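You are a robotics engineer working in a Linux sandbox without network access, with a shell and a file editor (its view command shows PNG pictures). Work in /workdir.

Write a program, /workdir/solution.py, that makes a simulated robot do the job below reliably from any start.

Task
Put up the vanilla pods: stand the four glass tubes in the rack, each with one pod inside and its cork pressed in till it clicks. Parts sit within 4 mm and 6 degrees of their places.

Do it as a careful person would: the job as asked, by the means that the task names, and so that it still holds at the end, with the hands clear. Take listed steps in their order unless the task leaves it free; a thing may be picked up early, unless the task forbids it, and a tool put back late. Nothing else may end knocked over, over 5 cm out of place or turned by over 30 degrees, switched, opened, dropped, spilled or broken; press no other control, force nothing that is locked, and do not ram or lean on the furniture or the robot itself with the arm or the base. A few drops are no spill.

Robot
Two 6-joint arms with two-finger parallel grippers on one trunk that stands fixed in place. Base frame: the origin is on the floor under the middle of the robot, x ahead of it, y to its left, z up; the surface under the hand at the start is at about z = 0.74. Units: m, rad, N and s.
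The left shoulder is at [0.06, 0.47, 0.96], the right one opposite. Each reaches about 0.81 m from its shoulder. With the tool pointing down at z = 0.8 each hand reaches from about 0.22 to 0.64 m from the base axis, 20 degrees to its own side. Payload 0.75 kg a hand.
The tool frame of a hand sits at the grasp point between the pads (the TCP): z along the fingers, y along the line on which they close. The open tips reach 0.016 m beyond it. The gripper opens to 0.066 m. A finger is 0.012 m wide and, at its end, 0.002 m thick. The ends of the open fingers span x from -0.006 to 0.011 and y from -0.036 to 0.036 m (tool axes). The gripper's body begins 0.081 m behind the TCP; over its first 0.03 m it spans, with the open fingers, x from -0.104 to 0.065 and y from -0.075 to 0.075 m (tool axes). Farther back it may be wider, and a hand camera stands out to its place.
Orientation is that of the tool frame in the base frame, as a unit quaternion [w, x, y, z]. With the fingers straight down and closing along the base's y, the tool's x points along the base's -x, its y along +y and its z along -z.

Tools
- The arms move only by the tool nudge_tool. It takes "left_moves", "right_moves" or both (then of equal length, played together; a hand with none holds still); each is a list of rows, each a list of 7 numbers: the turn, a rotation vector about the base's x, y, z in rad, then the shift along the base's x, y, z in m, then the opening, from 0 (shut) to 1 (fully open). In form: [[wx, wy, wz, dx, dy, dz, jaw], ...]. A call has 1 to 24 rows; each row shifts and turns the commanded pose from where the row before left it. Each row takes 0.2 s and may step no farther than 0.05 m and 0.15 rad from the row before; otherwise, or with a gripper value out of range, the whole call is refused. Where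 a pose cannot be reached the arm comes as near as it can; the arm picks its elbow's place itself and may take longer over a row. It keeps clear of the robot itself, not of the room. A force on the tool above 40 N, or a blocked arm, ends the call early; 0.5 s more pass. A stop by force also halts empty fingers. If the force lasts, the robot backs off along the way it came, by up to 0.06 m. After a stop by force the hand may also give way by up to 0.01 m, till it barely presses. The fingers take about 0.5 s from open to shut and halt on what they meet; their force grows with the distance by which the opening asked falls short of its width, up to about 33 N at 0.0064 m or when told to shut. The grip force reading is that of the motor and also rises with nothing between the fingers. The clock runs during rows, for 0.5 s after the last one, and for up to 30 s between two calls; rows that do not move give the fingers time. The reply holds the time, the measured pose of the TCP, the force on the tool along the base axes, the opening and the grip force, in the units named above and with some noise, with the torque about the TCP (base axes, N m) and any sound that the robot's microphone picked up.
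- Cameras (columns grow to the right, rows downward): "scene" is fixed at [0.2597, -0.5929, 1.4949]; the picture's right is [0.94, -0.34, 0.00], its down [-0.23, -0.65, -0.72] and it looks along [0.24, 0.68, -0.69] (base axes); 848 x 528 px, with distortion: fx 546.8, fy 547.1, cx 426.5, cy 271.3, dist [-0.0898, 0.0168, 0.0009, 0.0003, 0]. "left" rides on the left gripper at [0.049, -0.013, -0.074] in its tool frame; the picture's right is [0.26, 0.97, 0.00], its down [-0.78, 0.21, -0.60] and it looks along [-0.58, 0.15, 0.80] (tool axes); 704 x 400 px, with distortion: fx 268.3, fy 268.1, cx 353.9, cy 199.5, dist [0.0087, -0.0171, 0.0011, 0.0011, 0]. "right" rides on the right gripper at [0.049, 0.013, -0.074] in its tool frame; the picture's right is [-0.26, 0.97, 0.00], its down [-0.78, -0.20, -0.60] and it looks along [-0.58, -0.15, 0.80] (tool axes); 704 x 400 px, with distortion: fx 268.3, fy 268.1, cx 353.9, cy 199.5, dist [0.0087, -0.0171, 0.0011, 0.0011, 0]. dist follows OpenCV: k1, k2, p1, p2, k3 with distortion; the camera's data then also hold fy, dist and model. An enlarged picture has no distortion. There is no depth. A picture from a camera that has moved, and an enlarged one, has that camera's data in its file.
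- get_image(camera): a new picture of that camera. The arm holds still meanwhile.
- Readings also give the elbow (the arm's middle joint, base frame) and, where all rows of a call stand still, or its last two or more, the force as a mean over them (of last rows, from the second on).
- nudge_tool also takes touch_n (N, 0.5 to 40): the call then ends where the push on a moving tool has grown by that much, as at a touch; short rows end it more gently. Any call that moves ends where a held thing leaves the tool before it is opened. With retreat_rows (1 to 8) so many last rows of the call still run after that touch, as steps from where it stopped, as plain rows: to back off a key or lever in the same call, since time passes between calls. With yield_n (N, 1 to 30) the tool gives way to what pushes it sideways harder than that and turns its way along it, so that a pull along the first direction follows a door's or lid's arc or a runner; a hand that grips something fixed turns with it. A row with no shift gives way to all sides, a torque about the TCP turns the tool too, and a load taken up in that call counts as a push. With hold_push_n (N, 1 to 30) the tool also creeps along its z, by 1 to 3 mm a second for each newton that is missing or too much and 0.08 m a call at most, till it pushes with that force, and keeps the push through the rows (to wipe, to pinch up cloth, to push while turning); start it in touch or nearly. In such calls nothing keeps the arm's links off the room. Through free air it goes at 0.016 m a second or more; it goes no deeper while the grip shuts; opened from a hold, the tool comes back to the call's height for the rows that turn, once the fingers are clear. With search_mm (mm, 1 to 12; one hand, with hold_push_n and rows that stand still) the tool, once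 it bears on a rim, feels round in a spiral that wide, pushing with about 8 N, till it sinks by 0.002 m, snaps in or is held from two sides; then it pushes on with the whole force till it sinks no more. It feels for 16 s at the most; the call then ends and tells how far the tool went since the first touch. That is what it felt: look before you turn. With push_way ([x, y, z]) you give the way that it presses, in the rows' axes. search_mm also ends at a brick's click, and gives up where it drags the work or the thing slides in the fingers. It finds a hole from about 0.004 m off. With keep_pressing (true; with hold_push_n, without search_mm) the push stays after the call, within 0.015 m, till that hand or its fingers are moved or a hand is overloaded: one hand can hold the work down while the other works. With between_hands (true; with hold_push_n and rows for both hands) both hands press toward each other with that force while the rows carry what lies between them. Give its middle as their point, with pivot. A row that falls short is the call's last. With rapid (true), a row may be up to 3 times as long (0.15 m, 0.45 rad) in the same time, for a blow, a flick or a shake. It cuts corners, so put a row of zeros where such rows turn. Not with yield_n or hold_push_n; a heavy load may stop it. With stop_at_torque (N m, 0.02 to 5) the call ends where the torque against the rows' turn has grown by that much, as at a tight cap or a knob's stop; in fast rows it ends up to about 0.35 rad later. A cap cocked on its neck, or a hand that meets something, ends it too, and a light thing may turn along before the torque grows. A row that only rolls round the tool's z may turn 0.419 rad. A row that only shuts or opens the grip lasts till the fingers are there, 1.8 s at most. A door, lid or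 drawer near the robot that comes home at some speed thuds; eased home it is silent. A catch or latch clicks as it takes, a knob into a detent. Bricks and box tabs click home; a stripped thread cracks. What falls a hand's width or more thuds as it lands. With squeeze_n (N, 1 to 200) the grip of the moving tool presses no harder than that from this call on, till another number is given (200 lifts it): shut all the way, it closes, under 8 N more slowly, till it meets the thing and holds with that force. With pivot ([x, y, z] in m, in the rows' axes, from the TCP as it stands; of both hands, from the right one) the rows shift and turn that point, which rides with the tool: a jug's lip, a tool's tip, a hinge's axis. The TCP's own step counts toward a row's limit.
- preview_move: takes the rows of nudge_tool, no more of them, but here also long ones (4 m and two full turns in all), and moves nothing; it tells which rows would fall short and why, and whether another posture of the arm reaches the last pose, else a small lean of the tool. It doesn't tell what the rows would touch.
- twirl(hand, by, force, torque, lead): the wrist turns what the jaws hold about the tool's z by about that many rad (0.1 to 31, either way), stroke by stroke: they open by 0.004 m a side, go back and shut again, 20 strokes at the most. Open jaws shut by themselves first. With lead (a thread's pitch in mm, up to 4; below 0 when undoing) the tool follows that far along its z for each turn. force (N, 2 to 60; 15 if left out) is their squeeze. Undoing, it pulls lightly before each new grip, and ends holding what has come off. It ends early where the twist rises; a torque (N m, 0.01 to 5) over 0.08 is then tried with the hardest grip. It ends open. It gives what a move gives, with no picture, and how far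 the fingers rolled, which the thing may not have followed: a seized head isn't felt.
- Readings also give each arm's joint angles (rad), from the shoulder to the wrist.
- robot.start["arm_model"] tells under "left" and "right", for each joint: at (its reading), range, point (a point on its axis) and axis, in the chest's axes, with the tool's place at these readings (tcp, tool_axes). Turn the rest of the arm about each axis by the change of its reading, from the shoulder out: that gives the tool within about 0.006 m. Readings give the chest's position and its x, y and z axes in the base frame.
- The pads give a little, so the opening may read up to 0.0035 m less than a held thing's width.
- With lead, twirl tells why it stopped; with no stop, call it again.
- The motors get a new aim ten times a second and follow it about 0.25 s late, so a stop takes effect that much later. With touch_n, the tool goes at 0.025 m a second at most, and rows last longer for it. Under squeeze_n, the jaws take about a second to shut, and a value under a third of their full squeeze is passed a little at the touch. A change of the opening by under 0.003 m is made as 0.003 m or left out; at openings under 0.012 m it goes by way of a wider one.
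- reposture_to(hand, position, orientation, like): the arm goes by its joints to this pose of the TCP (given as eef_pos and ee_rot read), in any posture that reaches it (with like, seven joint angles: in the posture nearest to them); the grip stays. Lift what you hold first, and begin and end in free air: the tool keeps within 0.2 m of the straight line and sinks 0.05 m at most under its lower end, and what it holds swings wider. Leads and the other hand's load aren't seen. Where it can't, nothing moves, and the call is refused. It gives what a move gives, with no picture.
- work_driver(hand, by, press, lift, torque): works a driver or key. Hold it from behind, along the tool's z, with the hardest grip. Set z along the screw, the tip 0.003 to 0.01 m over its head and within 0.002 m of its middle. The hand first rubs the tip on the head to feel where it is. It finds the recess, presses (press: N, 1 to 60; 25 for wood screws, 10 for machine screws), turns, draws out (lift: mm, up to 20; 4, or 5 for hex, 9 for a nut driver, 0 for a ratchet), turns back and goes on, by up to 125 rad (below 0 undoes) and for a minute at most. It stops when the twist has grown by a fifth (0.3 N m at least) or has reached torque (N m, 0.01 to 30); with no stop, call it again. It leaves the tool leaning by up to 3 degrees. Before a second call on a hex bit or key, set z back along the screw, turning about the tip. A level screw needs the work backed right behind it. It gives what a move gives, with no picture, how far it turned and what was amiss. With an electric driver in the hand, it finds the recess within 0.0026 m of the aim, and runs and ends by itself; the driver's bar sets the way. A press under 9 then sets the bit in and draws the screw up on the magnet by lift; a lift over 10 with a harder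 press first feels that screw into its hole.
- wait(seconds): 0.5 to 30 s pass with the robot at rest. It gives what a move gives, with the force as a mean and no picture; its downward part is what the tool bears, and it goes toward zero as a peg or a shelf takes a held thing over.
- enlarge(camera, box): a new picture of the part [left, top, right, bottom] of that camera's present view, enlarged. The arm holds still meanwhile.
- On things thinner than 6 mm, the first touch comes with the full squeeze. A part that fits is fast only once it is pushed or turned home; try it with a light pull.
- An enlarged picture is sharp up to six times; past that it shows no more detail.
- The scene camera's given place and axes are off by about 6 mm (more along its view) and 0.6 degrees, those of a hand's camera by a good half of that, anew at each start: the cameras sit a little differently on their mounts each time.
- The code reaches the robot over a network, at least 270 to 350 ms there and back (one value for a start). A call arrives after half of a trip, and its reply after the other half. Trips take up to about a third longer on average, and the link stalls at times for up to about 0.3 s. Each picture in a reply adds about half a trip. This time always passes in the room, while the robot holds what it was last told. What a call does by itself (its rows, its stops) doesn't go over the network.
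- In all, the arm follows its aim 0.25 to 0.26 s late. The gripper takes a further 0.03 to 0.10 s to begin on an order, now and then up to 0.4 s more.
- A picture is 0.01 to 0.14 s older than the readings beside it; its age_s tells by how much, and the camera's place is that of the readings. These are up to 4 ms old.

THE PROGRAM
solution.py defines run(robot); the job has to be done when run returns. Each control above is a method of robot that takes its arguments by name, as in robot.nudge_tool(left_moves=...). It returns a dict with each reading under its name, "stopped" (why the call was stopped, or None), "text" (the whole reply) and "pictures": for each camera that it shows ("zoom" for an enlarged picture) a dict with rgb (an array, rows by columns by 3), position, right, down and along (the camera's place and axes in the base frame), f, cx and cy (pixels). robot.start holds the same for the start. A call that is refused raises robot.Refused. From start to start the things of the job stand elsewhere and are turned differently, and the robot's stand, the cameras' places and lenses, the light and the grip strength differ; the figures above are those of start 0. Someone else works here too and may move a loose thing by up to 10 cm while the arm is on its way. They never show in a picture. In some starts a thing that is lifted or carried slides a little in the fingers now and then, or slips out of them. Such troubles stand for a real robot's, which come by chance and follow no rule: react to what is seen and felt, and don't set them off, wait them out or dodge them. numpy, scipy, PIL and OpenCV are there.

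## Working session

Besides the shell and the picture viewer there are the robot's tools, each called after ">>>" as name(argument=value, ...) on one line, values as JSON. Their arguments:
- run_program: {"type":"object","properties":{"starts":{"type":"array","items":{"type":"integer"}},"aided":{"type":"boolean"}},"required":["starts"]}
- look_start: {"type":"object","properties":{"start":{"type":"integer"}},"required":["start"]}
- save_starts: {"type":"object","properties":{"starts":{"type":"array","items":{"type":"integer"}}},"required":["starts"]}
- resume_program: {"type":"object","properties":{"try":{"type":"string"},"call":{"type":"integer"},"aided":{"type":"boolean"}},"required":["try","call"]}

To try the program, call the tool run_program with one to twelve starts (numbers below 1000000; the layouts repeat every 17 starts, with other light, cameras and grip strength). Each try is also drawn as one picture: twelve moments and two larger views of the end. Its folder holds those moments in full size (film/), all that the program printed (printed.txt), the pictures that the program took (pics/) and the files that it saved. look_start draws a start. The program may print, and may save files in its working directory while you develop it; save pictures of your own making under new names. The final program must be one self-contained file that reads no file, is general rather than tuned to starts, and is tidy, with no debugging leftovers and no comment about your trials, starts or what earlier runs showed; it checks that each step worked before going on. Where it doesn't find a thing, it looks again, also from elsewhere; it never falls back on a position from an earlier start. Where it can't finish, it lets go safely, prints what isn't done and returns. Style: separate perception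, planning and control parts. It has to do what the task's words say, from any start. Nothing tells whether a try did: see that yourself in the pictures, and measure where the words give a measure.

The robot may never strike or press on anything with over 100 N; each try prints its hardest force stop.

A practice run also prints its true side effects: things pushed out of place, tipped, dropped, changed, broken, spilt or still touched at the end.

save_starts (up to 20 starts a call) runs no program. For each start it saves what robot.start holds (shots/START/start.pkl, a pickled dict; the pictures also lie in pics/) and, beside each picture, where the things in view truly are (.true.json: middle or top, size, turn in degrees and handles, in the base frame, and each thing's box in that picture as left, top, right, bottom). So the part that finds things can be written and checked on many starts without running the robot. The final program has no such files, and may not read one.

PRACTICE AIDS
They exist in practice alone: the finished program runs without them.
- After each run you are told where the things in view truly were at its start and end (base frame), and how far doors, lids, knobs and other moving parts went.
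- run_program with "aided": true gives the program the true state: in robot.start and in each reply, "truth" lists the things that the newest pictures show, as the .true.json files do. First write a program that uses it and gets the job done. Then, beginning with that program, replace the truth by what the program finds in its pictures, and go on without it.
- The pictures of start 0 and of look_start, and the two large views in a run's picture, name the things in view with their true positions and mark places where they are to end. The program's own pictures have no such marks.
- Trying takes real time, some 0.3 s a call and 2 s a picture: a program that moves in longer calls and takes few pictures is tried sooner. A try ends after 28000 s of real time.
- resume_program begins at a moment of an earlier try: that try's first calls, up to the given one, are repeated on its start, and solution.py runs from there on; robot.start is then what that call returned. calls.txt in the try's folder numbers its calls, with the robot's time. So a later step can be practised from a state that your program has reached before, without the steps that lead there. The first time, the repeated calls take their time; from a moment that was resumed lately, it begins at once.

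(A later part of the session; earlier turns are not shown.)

```bash
cd /workdir; cat src/c_plan.py; cat src/d_control.py
```

```text
# =============================================================================
# Planning: clearance, paths, grasps, viewpoints, the way of the rack
# =============================================================================

def block(pose, low, high):
    """A solid: inverse pose of its middle, half sizes, and whether it is round."""
    low, high = np.array(low, float), np.array(high, float)
    return inverse(pose @ shift((low + high) / 2)), (high - low) / 2, False


def cylinder(pose, radius, low, high):
    return inverse(pose @ shift((low + high) / 2 * UP)), np.array([radius, (high - low) / 2]), True


def part_solids(kind, pose):
    half = LENGTH[kind] / 2
    if kind == "cork":
        return [cylinder(pose, RADIUS[kind], 0, half), cylinder(pose, PLUG_RADIUS, -half, 0)]
    return [cylinder(pose, RADIUS[kind], -half, half)]


def fixture_solids(name, place):
    pose = flat_pose(*place)
    if name == "rack":
        return [block(pose, (-a, -b, TABLE), (a, b, top))
                for (a, b), top in ((RACK_FOOT_HALF, BOARD_TOP), (RACK_BLOCK_HALF, RACK_TOP))]
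    a, b = BOARD_HALF[name]
    solids = [block(pose, (-a, -b, TABLE), (a, b, BOARD_TOP))]
    if name == "tube board":
        return solids + [block(pose, (x - 0.005, -0.11, TABLE), (x + 0.005, 0.11, TABLE + 0.024))
                         for x in (-0.054, 0.054)]
    solids += [block(pose, (x - 0.004, -0.09, TABLE), (x + 0.004, 0.09, TABLE + 0.027))
               for x in (0.0, 0.07)]
    return solids + [cylinder(pose @ shift([-0.09, y, 0]), 0.0135, TABLE, TABLE + 0.022) for y in HOLES]


def arm_solids(arm, q, opening):
    tool, bones = arm.tool(q), arm.bones(q)
    solids = [block(tool, piece.min(0), piece.max(0)) for piece in hand_pieces(opening)[2:]]
    for side, (near, far) in itertools.product((-1, 1), ((0.016, -0.005), (-0.005, -0.03), (-0.03, -0.078))):
        corners = np.vstack([finger_slice(side, opening, z) for z in (near, far)])
        solids.append(block(tool, corners.min(0), corners.max(0)))
    return solids + [cylinder(axis_pose(a, b - a), 0.045, -0.045, np.linalg.norm(b - a) + 0.035)
                     for a, b in zip(bones, bones[1:])]


def world_solids(world, without=()):
    """The room, the fixtures and the parts, but for the parts and fixture names left out."""
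    room = np.eye(4)
    solids = [block(room, (-2, -2, -1), (2, 2, TABLE)),       # table
              block(room, (-2, -2, -1), (0.20, 2, 0.835)),    # the robot's stand
              block(room, (0.765, -0.2, -1), (2, 0.4, 1.03)),  # leaflet
              block(room, (0.85, -2, -1), (2, 2, 3)),          # window
              block(room, (-2, 0.71, -1), (2, 2, 3))]          # wall
    for name, place in world.fixtures.items():
        if name not in without:
            solids += fixture_solids(name, place)
    for part in world.loose:
        if part not in without:
            solids += part_solids(part.kind, part.pose)
    for hole, kinds in enumerate(world.filled):
        for kind in kinds - {"pod"}:
            solids += part_solids(kind, world.seat(kind, hole))
    return solids


def gap(points, solids):
    """Signed distance from each point to the nearest solid."""
    flat = points.reshape(-1, 3).astype(np.float32).T
    nearest = np.full(flat.shape[1], 1.0, np.float32)
    for pose, half, is_round in solids:
        local = np.abs(pose[:3, :3].astype(np.float32) @ flat + pose[:3, 3:].astype(np.float32))
        if is_round:
            local = np.stack([np.sqrt(local[0] ** 2 + local[1] ** 2), local[2]])
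        local -= half[:, None].astype(np.float32)
        outside = np.sqrt((np.maximum(local, 0) ** 2).sum(0))
        np.minimum(nearest, outside + np.minimum(local.max(0), 0), out=nearest)
    return nearest.reshape(points.shape[:-1])


def clearance(arm, q, opening, solids, held=None):
    """Least room left round the arm in each posture; far from the fingertips more is asked for."""
    points = np.vstack(hand_pieces(opening))
    padding = np.clip(-0.1 * points[:, 2], 0, 0.008)
    bulk = points[:, 2] < -0.07
    tool, bones = arm.tool(q), arm.bones(q)
    hand = carry(tool, points)
    room = (gap(hand, solids) - padding).min(-1)
    share = np.linspace(0, 1, 8)[:, None]
    forearm = bones[..., 1:2, :] * (1 - share) + bones[..., 2:, :] * share
    room = np.minimum(room, gap(forearm, solids).min(-1) - 0.045)
    own = np.linalg.norm(hand[..., bulk, None, :] - forearm[..., None, 2:6, :], axis=-1).min((-1, -2))
    room = np.where(own < 0.05, np.minimum(room, own - 0.05), room)
    if held is not None:
        half, radius = LENGTH[held.kind] / 2, RADIUS[held.kind]
        spine = np.linspace(radius - half, half - radius, 12)[:, None] * UP
        room = np.minimum(room, gap(carry(tool @ held.pose, spine), solids).min(-1) - radius)
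    return room


def joint_line(a, b, step=0.05):
    return np.linspace(a, b, int(np.abs(b - a).max() / step) + 2)


def tool_line(arm, start, goal, step=0.005):
    """Postures that take the tool straight from one pose to another."""
    spin = turn_between(start, goal)
    count = int(max(distance(start, goal) / step, np.linalg.norm(spin) / 0.06)) + 2
    share = np.linspace(0, 1, count)[:, None]
    poses = twist(share * np.r_[0, 0, 0, spin]) @ start
    poses[:, :3, 3] = start[:3, 3] + share * (goal[:3, 3] - start[:3, 3])
    return arm.solve(poses)


def plan_path(arm, start, goal, opening, solids, held=None):
    """Corner postures of a free path, or None. It keeps 3 cm off things except near its ends."""
    ends = np.array([start, goal])
    end_room = clearance(arm, ends, opening, solids, held)
    end_points = arm.tool(ends)[:, :3, 3]

    def is_free(a, b):
        line = joint_line(a, b)
        away = np.linalg.norm(arm.tool(line)[:, None, :3, 3] - end_points, axis=-1)
        needed = np.minimum(0.03, (end_room - 0.003 + 0.15 * away).min(-1))
        return all((clearance(arm, line[k::4], opening, solids, held) >= needed[k::4]).all()
                   for k in (2, 0, 1, 3) if k < len(line))

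    if is_free(start, goal):
        return [goal]
    random = np.random.default_rng(0)
    between = start + random.choice([0, 0, 0.3, 0.5, 0.7, 1, 1], (400, 1)) * (goal - start)
    offsets = random.normal(0, 0.05, (400, 3)) + random.uniform(0.02, 0.2, (400, 1)) * UP
    vias = np.vstack([arm.solve(shift(offsets) @ arm.tool(between)),
                      between + random.normal(0, 0.3, (400, 6))])
    vias = vias[joint_margin(vias) > 0]
    vias = vias[clearance(arm, vias, opening, solids, held) > 0.035]
    weights = np.array([3, 3, 2, 1, 1, 0.5])
    length = sum(np.linalg.norm((vias - end) * weights, axis=1) for end in ends)
    from_start, to_goal = [], []
    for via in vias[np.argsort(length)][:120]:
        first, second = is_free(start, via), is_free(via, goal)
        if first and second:
            return [via, goal]
        pairs = [(via, b) for b in to_goal[:3]] if first else [(a, via) for a in from_start[:3] if second]
        for a, b in pairs:
            if is_free(a, b):
                return [a, b, goal]
        from_start += [via] * first
        to_goal += [via] * second
    return None


@dataclass(frozen=True)
class Handling:
    """How a kind of part is taken and put in place."""
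    heights: tuple     # places along its axis where it may be gripped, the best first
    angles: tuple      # degrees between the fingers and the part's downward direction
    best_angle: float
    depth: float       # how far beyond the TCP its axis is held
    opening: float     # of the fingers, to take it and to let it go
    squeeze: float
    release: float     # height of its middle when it is let go; None: with the fingers at the mouth
    entry: float       # height of its middle when it is about to enter


HANDLING = {
    "tube": Handling((0.02, 0.03, 0.005), tuple(range(65, 120, 5)), 90, 0.005, 0.042, 20,
                     SEAT["tube"], RACK_TOP + LENGTH["tube"] / 2),
    "pod": Handling((0.05, 0.018, -0.005), tuple(range(50, 131, 5)), 80, 0.009, 0.024, 8,
                    None, MOUTH + LENGTH["pod"] / 2),
    "cork": Handling((0.0065,), tuple(range(0, 121, 8)), 20, 0.007, 0.044, 30,
                     MOUTH, MOUTH + LENGTH["cork"] / 2)}
HOVER = 0.015    # gap under a part that waits above its place
STANDOFF = 0.06  # from where the open hand goes straight to a part


def grip_pose(kind, height, angle, flip):
    """Tool poses in the frame of a part that they grip across its axis."""
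    return (shift(np.multiply.outer(height, UP)) @ turn(1, np.pi - np.radians(angle))
            @ turn(2, np.pi * flip) @ shift([-PAD_X, 0, -HANDLING[kind].depth]))


def station_cost(arm, tools, stages):
    """Cost of working at each tool pose; infinite where it cannot be done.

    A stage is (world shift, shift along the fingers, opening, solids, held part, room wanted).
    """
    cost = np.zeros(len(tools))
    postures = [arm.solve(shift(lift) @ tools @ shift(advance * UP)) for lift, advance, *_ in stages]
    for q in postures:
        margin = joint_margin(q)
        jump = np.abs(q - postures[0]).max(-1)
        cost = np.maximum(cost, np.where((margin > 0) & (jump < 1.2), np.exp(-np.abs(margin) / 0.15), np.inf))
    for q, (_, _, opening, solids, held, wanted) in zip(postures, stages):
        live = np.isfinite(cost)
        if live.any():
            carried = held and Part(held.kind, np.broadcast_to(held.pose, tools.shape)[live])
            room = clearance(arm, q[live], opening, solids, carried)
            cost[live] += np.where(room > 0, 2 * np.maximum(0, 1 - room / wanted) ** 2, np.inf)
    return cost


def pick_cost(arm, tools, kind, solids):
    opening, none = HANDLING[kind].opening, np.zeros(3)
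    return station_cost(arm, tools, [
        (none, 0, opening, solids, None, 0.006), (none, -0.02, opening, solids, None, 0.006),
        (none, -STANDOFF, opening, solids, None, 0.015), (0.06 * UP, 0, opening, solids, None, 0.015)])


def release_height(kind, in_hand):
    """Height of a part's middle when it is let go in its place."""
    if HANDLING[kind].release is not None:
        return np.full(in_hand.shape[:-2], HANDLING[kind].release)
    tips = carry(inverse(in_hand), finger_slice(1, 0, 0.016))
    roots = carry(inverse(in_hand), finger_slice(1, 0, -0.022))
    return MOUTH + 0.006 - np.minimum(tips[..., 2], roots[..., 2]).min(-1)


def place_poses(world, kind, hole, in_hand, spin):
    """Tool poses that hold a part where it is let go, turned about the vertical by the spins."""
    x, y, _ = world.seat(kind, hole)[:3, 3]
    return shift(np.multiply.outer(release_height(kind, in_hand), UP)) @ flat_pose(x, y, spin) @ inverse(in_hand)


def place_cost(arm, tools, held, solids):
    handling, none = HANDLING[held.kind], np.zeros(3)
    rise = np.multiply.outer(handling.entry + HOVER - release_height(held.kind, held.pose), UP)
    width = 2 * RADIUS[held.kind]
    return station_cost(arm, tools, [
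        (none, 0, width + 0.012, solids, None, 0.008), (none, -0.025, width + 0.012, solids, None, 0.008),
        (none, -STANDOFF, width + 0.012, solids, None, 0.015), (rise, 0, width, solids, held, 0.012)])


SPINS = np.radians(np.arange(0, 360, 7.5))


def grips_for(kind):
    """Candidate grips, as tool poses in the part's frame, and what each one costs."""
    handling = HANDLING[kind]
    rank, angle, flip = grid(range(len(handling.heights)), handling.angles, (0, 1))
    cost = 0.5 * rank + ((angle - handling.best_angle) / (25 if kind == "tube" else 70)) ** 2
    return grip_pose(kind, np.array(handling.heights)[rank], angle, flip), cost


def best_picks(arm, part, grips, solids):
    """For each grip, the best tool pose that takes the part with it, and its cost."""
    tools = part.pose @ turn(2, SPINS) @ grips[:, None]
    cost = pick_cost(arm, tools.reshape(-1, 4, 4), part.kind, solids).reshape(tools.shape[:2])
    cost += 6 * tools[..., 2, 1] ** 2
    return tools[np.arange(len(grips)), cost.argmin(1)], cost.min(1)


def best_places(arm, world, kind, hole, in_hand, solids):
    """For each pose in the hand, the best tool pose that puts the part in place, and its cost."""
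    held = np.repeat(in_hand, len(SPINS), 0)
    tools = place_poses(world, kind, hole, held, np.tile(SPINS, len(in_hand)))
    cost = place_cost(arm, tools, Part(kind, held), solids).reshape(len(in_hand), -1)
    return tools.reshape(cost.shape + (4, 4))[np.arange(len(in_hand)), cost.argmin(1)], cost.min(1)


def plan_transfer(arm, world, part, hole, others):
    """Cost and pick pose of the best way to bring a loose part straight to its place."""
    grips, cost = grips_for(part.kind)
    picks, picking = best_picks(arm, part, grips, world_solids(world, [part]) + others)
    cost = cost + picking
    live = np.isfinite(cost)
    if live.any():
        cost[live] += best_places(arm, world, part.kind, hole, inverse(grips[live]),
                                  world_solids(world, [part]) + others)[1]
    return cost.min(), picks[cost.argmin()]


def sight(eye, points, solids):
    """Share of the points that are in plain sight of each eye [..., 3]."""
    way = eye[..., None, :] - points
    steps = np.minimum(0.022 + 0.012 * np.arange(24) * (1 + np.arange(24) / 16),
                       np.linalg.norm(way, axis=-1, keepdims=True))
    rays = points[:, None] + unit(way)[..., None, :] * steps[..., None]
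    return (gap(rays, solids).min(-1) > 0.002).mean(-1)


WORK_AREA = box_points(np.linspace(0.25, 0.73, 7), np.linspace(-0.46, 0.62, 13), [TABLE])


def plan_rest(arm, eye):
    """A folded posture that hides little of the table from the eye."""
    postures = np.radians([[yaw, -45, 132, 0, 72, 0] for yaw in (0, 25, -20, 50, -45, -75)])
    postures = postures[clearance(arm, postures, FULL_OPENING, world_solids(World())) > 0.02]
    seen = [sight(eye, WORK_AREA, arm_solids(arm, q, FULL_OPENING)) for q in postures]
    return postures[np.argmax(np.array(seen) - 0.01 * np.abs(postures[:, 0]))]


# Postures, in degrees, from which each hand's camera sees the boards and the rack in varied ways.
CALIBRATION_POSTURES = {
    "left": [[-19, -14, 146, 90, 33, 60], [3, 53, 40, 38, 86, 156], [7, 32, 79, 49, 66, 141],
             [47, 33, 81, -37, 56, 69], [44, 4, 128, -63, 29, 86], [22, 46, 48, -14, 101, -17],
             [15, 44, 67, 54, 77, -53], [37, 43, 48, -13, 84, -158], [65, 36, 80, -57, 76, -115],
             [63, 20, 95, -63, 48, -112]],
    "right": [[-10, -11, 140, 60, 47, -74], [27, 49, 51, 33, 70, -160], [43, 1, 105, -21, 38, -141],
              [60, 51, 33, -36, 80, -146], [50, 37, 49, -35, 86, -163], [72, 43, 58, -59, 76, -100],
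              [28, 55, 46, 59, 63, 48], [12, 48, 57, 64, 77, 99], [76, 48, 55, -46, 68, 87],
              [60, 17, 112, -64, 39, 93]]}


# =============================================================================
# Control: moving the arms, gripping, taking pictures
# =============================================================================

class Setback(Exception):
    """A step could not be done or did not work; the job looks again and tries anew."""


class Hand:
    """Drives one arm. Its soft joints stay behind their command by a lag that is learned on the way."""

    def __init__(self, rig, name):
        self.rig, self.name, self.arm = rig, name, Arm(name)
        self.arm.mount = inverse(self.arm.nominal(self.q)) @ reported_pose(rig.readings["pictures"][name])
        self.lag = np.array([[-3, -32, -12, -4, -7, -3], [3, -6, 3, 4, 3, 4]]) * 1e-3  # falling, rising
        self.rising = np.ones(6, int)
        self.command = None
        self.goal = self.q
        self.jaw = 1.0
        self.held = None

    @property
    def q(self):
        return np.delete(np.array(self.rig.readings[self.name + "_joint angles"], float), 2)

    @property
    def pose(self):
        return self.arm.tool(self.q)

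    @property
    def opening(self):
        return self.rig.readings[self.name + "_gripper_width"]

    def present_lag(self):
        return self.lag[self.rising, np.arange(6)]

    def anchor(self, q=None):
        """Give the arm an absolute command, so that it is known again. Only in free air."""
        q = np.clip(self.q, JOINT_LOW, JOINT_HIGH) if q is None else q
        command = q + self.lag.mean(0)
        pose = self.arm.nominal(command)
        self.rig.call("reposture_to", hand=self.name, position=pose[:3, 3].tolist(),
                      orientation=np.roll(Rotation.from_matrix(pose[:3, :3]).as_quat(), 1).tolist(),
                      like=np.insert(command, 2, 0.0).tolist())
        self.command, self.goal = command, q

    def send(self, commands, **options):
        """Play joint commands as rows of the tool; returns the sounds heard."""
        poses = self.arm.nominal(np.vstack([self.command, commands]))
        rows = np.column_stack([turn_between(poses[:-1], poses[1:]), np.diff(poses[:, :3, 3], axis=0),
                                np.full(len(commands), self.jaw)])
        text = ""
        for chunk in np.array_split(rows, (len(rows) + 23) // 24):
            reply = self.rig.call("nudge_tool", **{self.name + "_moves": chunk.tolist()}, **options)
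            text += reply["text"]
            if reply["stopped"] or "out of reach" in reply["text"]:
                self.command, self.goal = self.q + self.lag.mean(0), self.q
                self.rig.adrift.add(self)
                raise Setback(f"the {self.name} arm stopped: {reply['stopped'] or 'out of reach'}")
        self.command = commands[-1]
        return text

    def follow(self, postures, step=0.028, learn=True):
        """Go through the postures, by about `step` metres in each row."""
        corners = np.vstack([self.goal, postures])
        line = np.vstack([corners[:1]] + [joint_line(a, b, 0.005)[1:] for a, b in zip(corners, corners[1:])])
        poses = self.arm.nominal(line)
        effort = np.maximum(np.linalg.norm(np.diff(poses[:, :3, 3], axis=0), axis=1) / step,
                            np.linalg.norm(turn_between(poses[:-1], poses[1:]), axis=1) / min(0.095, 6 * step))
        effort = np.r_[0, np.cumsum(effort + 1e-9)]
        marks = np.linspace(0, effort[-1], int(effort[-1]) + 2)[1:]
        targets = np.column_stack([np.interp(marks, effort, joint) for joint in line.T])
        commands, reached = [], self.q if learn else self.goal
        moved = np.zeros(6, bool)
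        for target in targets:
            moving = np.abs(target - reached) > 0.0008
            self.rising = np.where(moving, target > reached, self.rising)
            reached = np.where(moving, target, reached)
            moved |= moving
            commands.append(np.where(moved, reached + self.present_lag(), self.command))
        self.goal = targets[-1]
        text = self.send(np.array(commands))
        if learn:
            joints = np.flatnonzero(moved)
            seen = np.clip(self.command - self.q, self.lag.min(0) - 0.015, self.lag.max(0) + 0.015)
            self.lag[self.rising[joints], joints] = seen[joints]
        return text

    def miss(self, reach=0.0):
        """How far the tool, or a thing that stands out of it by `reach`, is from the goal."""
        now, goal = self.pose, self.arm.tool(self.goal)
        return distance(now, goal) + reach * np.linalg.norm(turn_between(now, goal))

    def settle(self, tolerance=0.0012, reach=0.0):
        for _ in range(4):
            if self.miss(reach) < tolerance:
                break
            self.follow([self.goal])

    def slide(self, pose, step=0.012, learn=True):
        """Take the tool straight to a pose."""
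        line = tool_line(self.arm, self.arm.tool(self.goal), pose)
        if joint_margin(line).min() < -0.05 or np.abs(np.diff(line, axis=0)).max() > 0.3:
            raise Setback(f"the {self.name} arm has no straight way")
        return self.follow(line[1:], step, learn)

    def grip(self, opening, squeeze=None):
        """Set the opening in metres, and wait for the fingers."""
        self.jaw = float(np.clip(opening / FULL_OPENING, 0, 1))
        self.send(np.tile(self.command, (4 if squeeze else 2, 1)), **({"squeeze_n": squeeze} if squeeze else {}))


class Rig:
    """The robot with its two hands and three cameras."""

    def __init__(self, robot):
        self.robot, self.readings = robot, dict(robot.start)
        self.lenses = dict(robot.start["pictures"])
        self.scene = Camera()
        self.hands = {name: Hand(self, name) for name in SIDES}
        self.adrift = set(self.hands.values())

    def call(self, tool, **arguments):
        try:
            reply = getattr(self.robot, tool)(**arguments)
        except self.robot.Refused as refusal:
            raise Setback(f"{tool} was refused: {refusal}") from refusal
        self.readings.update(reply)
        return reply

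    def other(self, hand):
        return next(each for each in self.hands.values() if each is not hand)

    def solids_of(self, hand):
        return arm_solids(hand.arm, hand.q, hand.opening)

    def travel(self, hand, goal, solids):
        """Move a hand through free air to a posture."""
        if hand in self.adrift:
            hand.anchor()
            self.adrift.discard(hand)
        opening = hand.opening if hand.held else max(hand.opening, hand.jaw * FULL_OPENING)
        path = plan_path(hand.arm, hand.goal, goal, opening, solids + self.solids_of(self.other(hand)), hand.held)
        if path is None:
            raise Setback(f"the {hand.name} arm has no free path")
        hand.follow(path)

    def camera_pose(self, name):
        if name == "scene":
            return self.scene.corrected(reported_pose(self.lenses[name]), None)
        return self.hands[name].pose @ self.hands[name].arm.camera_in_tool()

    def look(self, name, points=None):
        """A view from a camera, enlarged so that it just holds the points; None if they are out of sight."""
        lens = self.lenses[name]
        size = np.array(lens["rgb"].shape[1::-1])
        low, high = np.zeros(2), size
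        if points is not None:
            local = carry(inverse(self.camera_pose(name)), points)
            flat = np.clip(local[:, :2] / np.maximum(local[:, 2:], 0.02), -1.4, 1.4)
            flat *= 1 + lens["dist"][0] * (flat ** 2).sum(1, keepdims=True)
            pixels = np.clip(flat * lens["f"] + [lens["cx"], lens["cy"]], 0, size)
            if np.ptp(pixels, axis=0).min() < 3:
                return None
            span = size * np.clip((np.ptp(pixels, axis=0) / size).max(), 1 / 6, 1)
            low = np.clip((pixels.min(0) + pixels.max(0) - span) / 2, 0, size - span)
            high = low + span
        reply = self.call("enlarge", camera=name, box=np.r_[low, high].round().astype(int).tolist())
        blockers = [(hand.arm, hand.q, hand.opening) for hand in self.hands.values()]
        if name == "scene":
            return View(reply["pictures"]["zoom"], self.scene, None, blockers)
        return View(reply["pictures"]["zoom"], self.hands[name].arm, self.hands[name].q, blockers)
```

```bash
cd /workdir; cat dev/sim.py dev/truth.py dev/rec.py dev/x1.py dev/build.sh dev/t16.py
```

```text
import sys,time,os
sys.path.insert(0,'/workdir/dev')
import truth as TR, pickle
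for f in ('a_model','b_see','c_plan','d_control','e_job'):
    if os.path.exists(f'/workdir/src/{f}.py'): exec(compile(open(f'/workdir/src/{f}.py').read(),f,'exec'))
np.set_printoptions(precision=4,suppress=True,linewidth=170)
KN={'glass tube':'tube','whole vanilla pod':'pod','cork':'cork'}
def tparts(T):
    out=[]
    for t in T:
        if t['name'] in KN and not any(np.linalg.norm(p.pose[:3,3]-t['centre'])<.003 and p.kind==KN[t['name']] for p in out): out.append(Part(KN[t['name']],axis_pose(t['centre'],TR.axis(t))))
    return out
def tworld(st):
    B=TR.boards(st); w=World({'tube board':B['tube'],'pod board':B['pod'],'rack':B['rack']}); w.loose=tparts(TR.things(st)); return w
def desc(T): 
    z=T[:3,2]; return 'lean %3.0f head %4.0f xup %4.1f ytilt %3.0f'%(np.degrees(np.arccos(-z[2])),np.degrees(np.arctan2(z[1],z[0])),T[2,0],np.degrees(np.arcsin(T[2,1])))
def mkarm(n):
    a=Arm(n); a.mount=twist(np.array({'left':[48.5,-12.9,-74.1,-544,-419,1264],'right':[48.7,13,-74,-448,-583,1759.5]}[n])/1e3); return a
def load(run):
    d=f'/workdir/runs/{run}'; log,notes=pickle.load(open(d+'/log.pkl','rb')); return log,notes
def picture(run,log,i,name='zoom'):
    import glob
    fs=sorted(glob.glob(f'/workdir/runs/{run}/pics/*_zoom.png')); k=sum(1 for l in log[:i] if l[0]=='enlarge' and not isinstance(l[2],str))
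    p=dict(log[i][2]['pictures'][name]); p['rgb']=cv2.imread(fs[k] if name=='zoom' else f'/workdir/runs/{run}/pics/000_{name}.png')[...,::-1]; return p
def j6(r,h): return np.delete(np.array(r[h+'_joint angles']),2)
def getview(run,log,i,arms,scene):
    r=reading(log,i); c=log[i][1]['camera']; bl=[(arms[h],j6(r,h),r[h+'_gripper_width']) for h in SIDES]
    v=View(picture(run,log,i),scene if c=='scene' else arms[c],None if c=='scene' else j6(r,c),bl); v.name=c; v.call=i; v.truth=log[i][2].get('truth'); return v
def sheet(ims,cols,w,name='a'):
    h=int(w*.6); ims=[cv2.resize(np.ascontiguousarray(i[...,::-1]),(w,h),interpolation=cv2.INTER_AREA) for i in ims]; ims+=[ims[0]*0]*(-len(ims)%cols)
    cv2.imwrite(f'/workdir/tmp/{name}.png',np.vstack([np.hstack(ims[i:i+cols]) for i in range(0,len(ims),cols)]))

def reading(log,i):
    while isinstance(log[i][2],str) or 'left_joint angles' not in log[i][2]: i-=1
    return log[i][2]
def commands(log):
    C={}; out=[]
    for name,kw,r in log:
        if name=='reposture_to' and not isinstance(r,str):
            T=shift(kw['position']); T[:3,:3]=TR.quatR(np.array(kw['orientation'])); C[kw['hand']]=T
        if name=='nudge_tool' and not isinstance(r,str):
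            for h in SIDES:
                for row in kw.get(h+'_moves',[]):
                    T=C[h].copy(); T[:3,:3]=Rotation.from_rotvec(row[:3]).as_matrix()@T[:3,:3]; T[:3,3]+=row[3:6]; C[h]=T
        out.append({h:Arm(h).solve(T) for h,T in C.items()})
    return out
def calibrated(run,cal=None):
    log,notes=load(run); arms={n:mkarm(n) for n in SIDES}; sc=Camera()
    ae,sc.errors,F=pickle.load(open(f'/workdir/tmp/cal_{cal or run}.pkl','rb'))
    for n in arms: arms[n].errors=ae[n]
    st=int(run.split('start')[1]); w=tworld(st)
    A=np.array([w.fixtures[n][:2] for n in F]); B=np.array([F[n][:2] for n in F]); a=A-A.mean(0); b=B-B.mean(0)
    yaw=np.arctan2((a[:,0]*b[:,1]-a[:,1]*b[:,0]).sum(),(a*b).sum()); G=flat_pose(*B.mean(0),yaw)@flat_pose(*-A.mean(0),0)
    for p in w.loose: p.pose=G@p.pose
    w.fixtures=F; w.G=G
    return log,arms,sc,w
def crop(v,c,half,n=140,img=None):
    uv,d=v.project(np.array([c])); k=half*v.focal/d[0]/(n/2); M=np.array([[k,0,uv[0,0]-k*n/2],[0,k,uv[0,1]-k*n/2]])
    return cv2.warpAffine(v.rgb if img is None else img,M,(n,n),flags=cv2.INTER_CUBIC|cv2.WARP_INVERSE_MAP),M
def tiles(ims,cols,name='a'):
    ims=list(ims)+[ims[0]*0]*(-len(ims)%cols); cv2.imwrite(f'/workdir/tmp/{name}.png',np.vstack([np.hstack(ims[i:i+cols]) for i in range(0,len(ims),cols)])[...,::-1])
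from util import *; from kin import *
import glob
def things(st):
    T={}
    for s in glob.glob('/workdir/shots/*'):
        if int(s.split('/')[-1])%17!=st%17: continue
        for c in ('scene','left','right'):
            for t in json.load(open(f'{s}/pics/000_{c}.true.json'))['things']: T[(t['name'],tuple(t['centre']))]=t
    return list(T.values())
def axis(t): return Rot.from_euler('ZX',[t['yaw'],t['tilt']],degrees=True).as_matrix()[:,2]
def boards(st):
    T=things(st); pods=np.array([t['centre'] for t in T if 'pod' in t['name'] and 'board' not in t['name']]); tubes=np.array([t['centre'] for t in T if t['name']=='glass tube'])
    def row(P):
        P=P[np.argsort(P[:,1])]; d=P[-1]-P[0]; return P.mean(0),np.arctan2(-d[0],d[1])
    pc,pa=row(pods); tc,ta=row(tubes); r=[t for t in T if t['name']=='tube rack'][0]
    return dict(pod=np.r_[(pc+rz(pa)@[-0.035,-0.001,0])[:2],pa],tube=np.r_[(tc+rz(ta)@[0,0.001,0])[:2],ta],rack=np.r_[r['centre'][:2],np.radians(r['yaw'])])
if __name__=='__main__':
    ims=[]
    for st in range(17):
        im=np.full((420,260,3),255,np.uint8); f=lambda p:(int((p[0]-.15)*370),int((.62-p[1])*370)); B=boards(st)
        for k,(a,b) in dict(pod=(.125,.11),tube=(.11,.125),rack=(.115,.045)).items():
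            w=B[k]; cv2.polylines(im,[np.array([f(rz(w[2])@[i*a,j*b,0]+[w[0],w[1],0]) for i,j in((1,1),(-1,1),(-1,-1),(1,-1))])],True,(0,0,0))
        for t in things(st):
            c=np.array(t['centre'])
            if t['name']=='cork': cv2.circle(im,f(c),5,{0:(0,150,0),1:(255,0,0),2:(0,0,255)}[int(round(t['tilt']/90))],-1); print(st,t['centre'],t['yaw'],t['tilt'],end=' | ')
            elif t['name']!='tube rack' and t['size'][2]>.1 and t['size'][0]<.03: cv2.line(im,f(c-axis(t)*t['size'][2]/2),f(c+axis(t)*t['size'][2]/2),(90,90,90),2)
        print('rack',B['rack'][:2],round(np.degrees(B['rack'][2])%180))
        cv2.circle(im,f([.06,.47]),int(.6*370),(200,200,200)); cv2.circle(im,f([.06,-.47]),int(.6*370),(200,200,200)); cv2.drawMarker(im,f([.385,.03]),(0,0,255),0,8)
        cv2.putText(im,str(st),(5,25),0,.8,0,2); im[:,-1]=0; im[-1]=0; ims.append(im)
    ims.append(im*0); cv2.imwrite('../tmp/a.png',np.vstack([np.hstack(ims[i:i+6]) for i in (0,6,12)]))


# ---- dev harness
import pickle,time,traceback
class Recorder:
    def __init__(s,robot): s._r=robot; s.start=robot.start; s.Refused=robot.Refused; s.log=[('start',{},s.strip(robot.start))]; s.notes=[]
    def strip(s,r):
        r=dict(r)
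        if 'pictures' in r: r['pictures']={k:{**{a:b for a,b in p.items() if a!='rgb'},'shape':p['rgb'].shape} for k,p in r['pictures'].items()}
        return r
    def __getattr__(s,name):
        def f(**kw):
            try: r=getattr(s._r,name)(**kw)
            except s.Refused as e: s.log.append((name,kw,str(e))); raise
            s.log.append((name,kw,s.strip(r))); return r
        return f
    def note(s,*a): s.notes.append((len(s.log)-1,)+a)
    def save(s): pickle.dump((s.log,s.notes),open('log.pkl','wb'))
_run=run
def run(robot):
    global REC
    REC=Recorder(robot)
    try: _run(REC)
    except Exception: traceback.print_exc()
    REC.save()
def run(robot):
    rig=Rig(robot); eye=rig.camera_pose('scene')[:3,3]
    sol=world_solids(World())+[block(np.eye(4),(.3,-1,0),(1,1,.82))]
    rest={n:plan_rest(h.arm,eye) for n,h in rig.hands.items()}
    for n in ('right','left'):
        h=rig.hands[n]; h.jaw=0; rig.travel(h,rest[n],sol)
    rig.look('scene')
    for x,y in ((.55,.42),(.55,.1),(.55,-.25),(.35,-.2)): rig.look('scene',box_points([x-.15,x+.15],[y-.2,y+.2],[TABLE]))
    for n,h in rig.hands.items():
        for i,q in enumerate(np.radians(CALIBRATION_POSTURES[n])):
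            rig.travel(h,q,sol); m=[h.miss()]
            if i%2:
                for k in range(3): h.follow([h.goal]); m.append(h.miss())
            REC.note('miss',n,np.round(np.array(m)*1e3,1),h.lag.copy())
            rig.look(n)
            if i in (1,6): rig.look(n,box_points([.44,.54],[-.26,-.12] if n=='right' else [.3,.45],[TABLE]))
        rig.travel(h,rest[n],sol)
#!/bin/bash
cd /workdir/src; cat a_model.py b_see.py c_plan.py d_control.py $(ls e_job.py 2>/dev/null) > ../solution.py
for f in "$@"; do cat ../dev/$f.py >> ../solution.py; done
python -c "import ast;ast.parse(open('../solution.py').read())"; wc -l ../solution.py
from sim import *
import sim; _adj=adjust
def adjust(*a):
    global LAST; LAST=(_adj(*a),[len(m[0]) for m in a[1]]); return LAST[0]
sim.adjust=adjust
for st in map(int,sys.argv[1:]):
    run=f'010_start{st}'; log,notes=load(run); arms={n:mkarm(n) for n in SIDES}; sc=Camera(); t=time.time()
    V=[getview(run,log,i,arms,sc) for i,l in enumerate(log) if l[0]=='enlarge']; B=tworld(st).fixtures; t1=time.time()
    F={n:find_fixture(V[:1],n) for n in FIXTURE_RANGE}; t2=time.time()
    def err(): return np.array([np.r_[(F[n]-B[n])[:2]*1e3,(np.degrees(F[n]-B[n])[2]+90)%180-90] for n in F]).round(1).tolist()
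    print(st,'first',err(),[round(float(fixture_score(V[:1],n,F[n][None],.004)[0]),2) for n in F])
    ok=calibrate([v for v in V if v.name=='scene' or v.focal<300],F); t3=time.time()
    print('  ',ok,'%.2f'%LAST[0],LAST[1],err(),'t %.1f %.1f %.1f'%(t1-t,t2-t1,t3-t2))
    for a in arms.values(): print('     ',np.degrees(a.errors[:6]).round(1),(a.errors[6:12]*1e3).round(1),np.degrees(a.errors[12:]).round(2))
    pickle.dump(({n:a.errors for n,a in arms.items()},sc.errors,F),open(f'../tmp/cal_{run}.pkl','wb'))
```

View /workdir/start0/pics/000_scene.png

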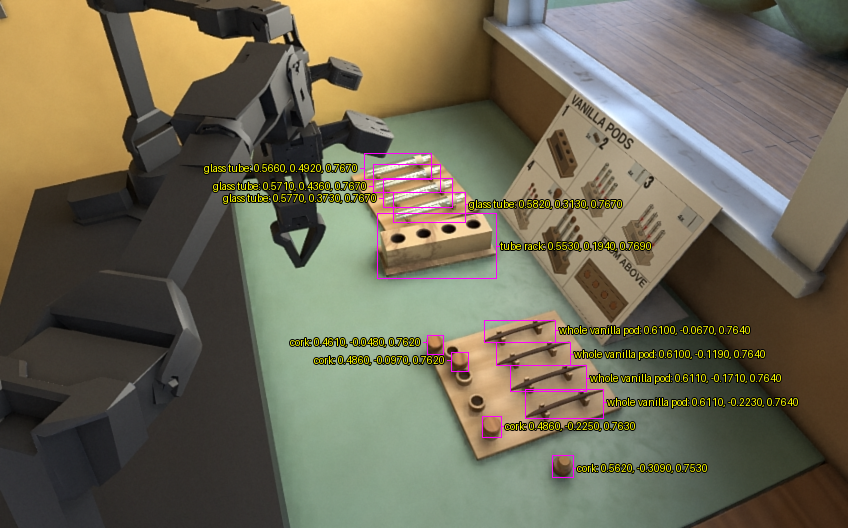

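```bash
cd /workdir; cat dev/x2.py; ls runs | tail -30; cat dev/t10.py; cat dev/t17.py
```

```text
def run(robot):
    rig=Rig(robot); sol=world_solids(World())+[block(np.eye(4),(.3,-1,0),(1,1,.82))]
    rig.travel(rig.hands['right'],np.radians([-20,-45,132,0,72,0]),sol)
    h=rig.hands['left']; rng=np.random.default_rng(0)
    for q in ([.6,.75,1.6,2.1,1.3,-2.6],[.5,.55,1.0,0,1.2,.3]):
        q=np.array(q); rig.travel(h,q,sol); c0=q+h.lag.mean(0); h.send(c0[None])
        A=np.array([3,6,5,3,4,3])*1e-3
        REC.note('tri')
        for k in list(range(1,6))+list(range(4,-6,-1))+list(range(-4,5)): h.send((c0+k*A)[None])
        REC.note('wait')
        for k in range(3): rig.call('wait',seconds=1.0)
        for rows in (1,6):
            REC.note('step',rows)
            for k in range(14): h.send(np.linspace(h.command,c0+rng.uniform(-4,4,6)*A,rows+1)[1:])
        REC.note('dither')
        for k in range(10):
            c=c0+rng.uniform(-4,4,6)*A; h.send(c+np.array([3,3,-2.4,-2.4,1.8,1.8,-1.2,-1.2,.6,0])[:,None]*A)
        REC.note('end'); h.goal=q
002_start1
003_start12
004_start12
005_start12
005_start3
005_start6
005_start9
006_start13
006_start6
007_start1
007_start15
007_start6
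009_start1
010_start0
010_start1004
010_start11
010_start12
010_start14
010_start2
010_start4
010_start7
010_start8
010_start9
011_start12
011_start7
from sim import *
arms={n:Arm(n) for n in SIDES}
for st in map(int,sys.argv[1:]):
    w=tworld(st); w.fixtures['rack']=np.array([.385,.03,0]); t=time.time()
    for kind in ('tube','pod','cork'):
        for i,p in enumerate(sorted([p for p in w.loose if p.kind==kind],key=lambda p:-p.pose[1,3])):
            hole=3-i; r={n:plan_transfer(a,w,p,hole,[]) for n,a in arms.items()}; n=min(r,key=lambda n:r[n][0]); c,T=r[n]
            ih=inverse(T)@p.pose; P,pc=best_places(arms[n],w,kind,hole,ih[None],world_solids(w,[p]))
            print(st,kind,p.pose[:3,3].round(2),'up %.1f'%p.pose[2,2],n[0],'%.2f'%c,'h %.0f'%(inverse(ih)[2,3]*1e3),desc(T),'|',desc(P[0]),arms[n].solve(P[0]).round(1))
            w.loose.remove(p); w.filled[hole].add(kind)
    print(time.time()-t)
from sim import *
run='010_start0'; log,notes=load(run); arms={n:mkarm(n) for n in SIDES}; sc=Camera()
V=[getview(run,log,i,arms,sc) for i,l in list(enumerate(log))[:13] if l[0]=='enlarge']; B=tworld(0).fixtures
for n in B:
    for v in V[:3]:
        print(n,climb(lambda r:fixture_score([v],n,r,.004),B[n],[.01,.01,.03]),B[n])
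    p,s=climb(lambda r:fixture_score(V[:1],n,r,.004),B[n],[.01,.01,.03])
    P,O,H=placed_edges({n:p}); print(edge_contrast(V[0],P-.004*O,P+.004*O,H).round(1))
```

```bash
cd /workdir/dev; python truth.py | sed 's/.*rack/rack/'
```

```text
rack [0.553 0.194] 176
rack [0.557 0.077] 39
rack [ 0.554 -0.02 ] 164
rack [0.617 0.069] 65
rack [0.541 0.018] 27
rack [0.54  0.049] 35
rack [0.563 0.07 ] 32
rack [0.603 0.092] 8
rack [0.579 0.098] 149
rack [0.606 0.114] 94
rack [0.585 0.022] 118
rack [0.54  0.024] 130
rack [0.529 0.074] 82
rack [0.584 0.072] 5
rack [0.547 0.227] 13
rack [0.553 0.071] 26
rack [0.567 0.02 ] 61
```

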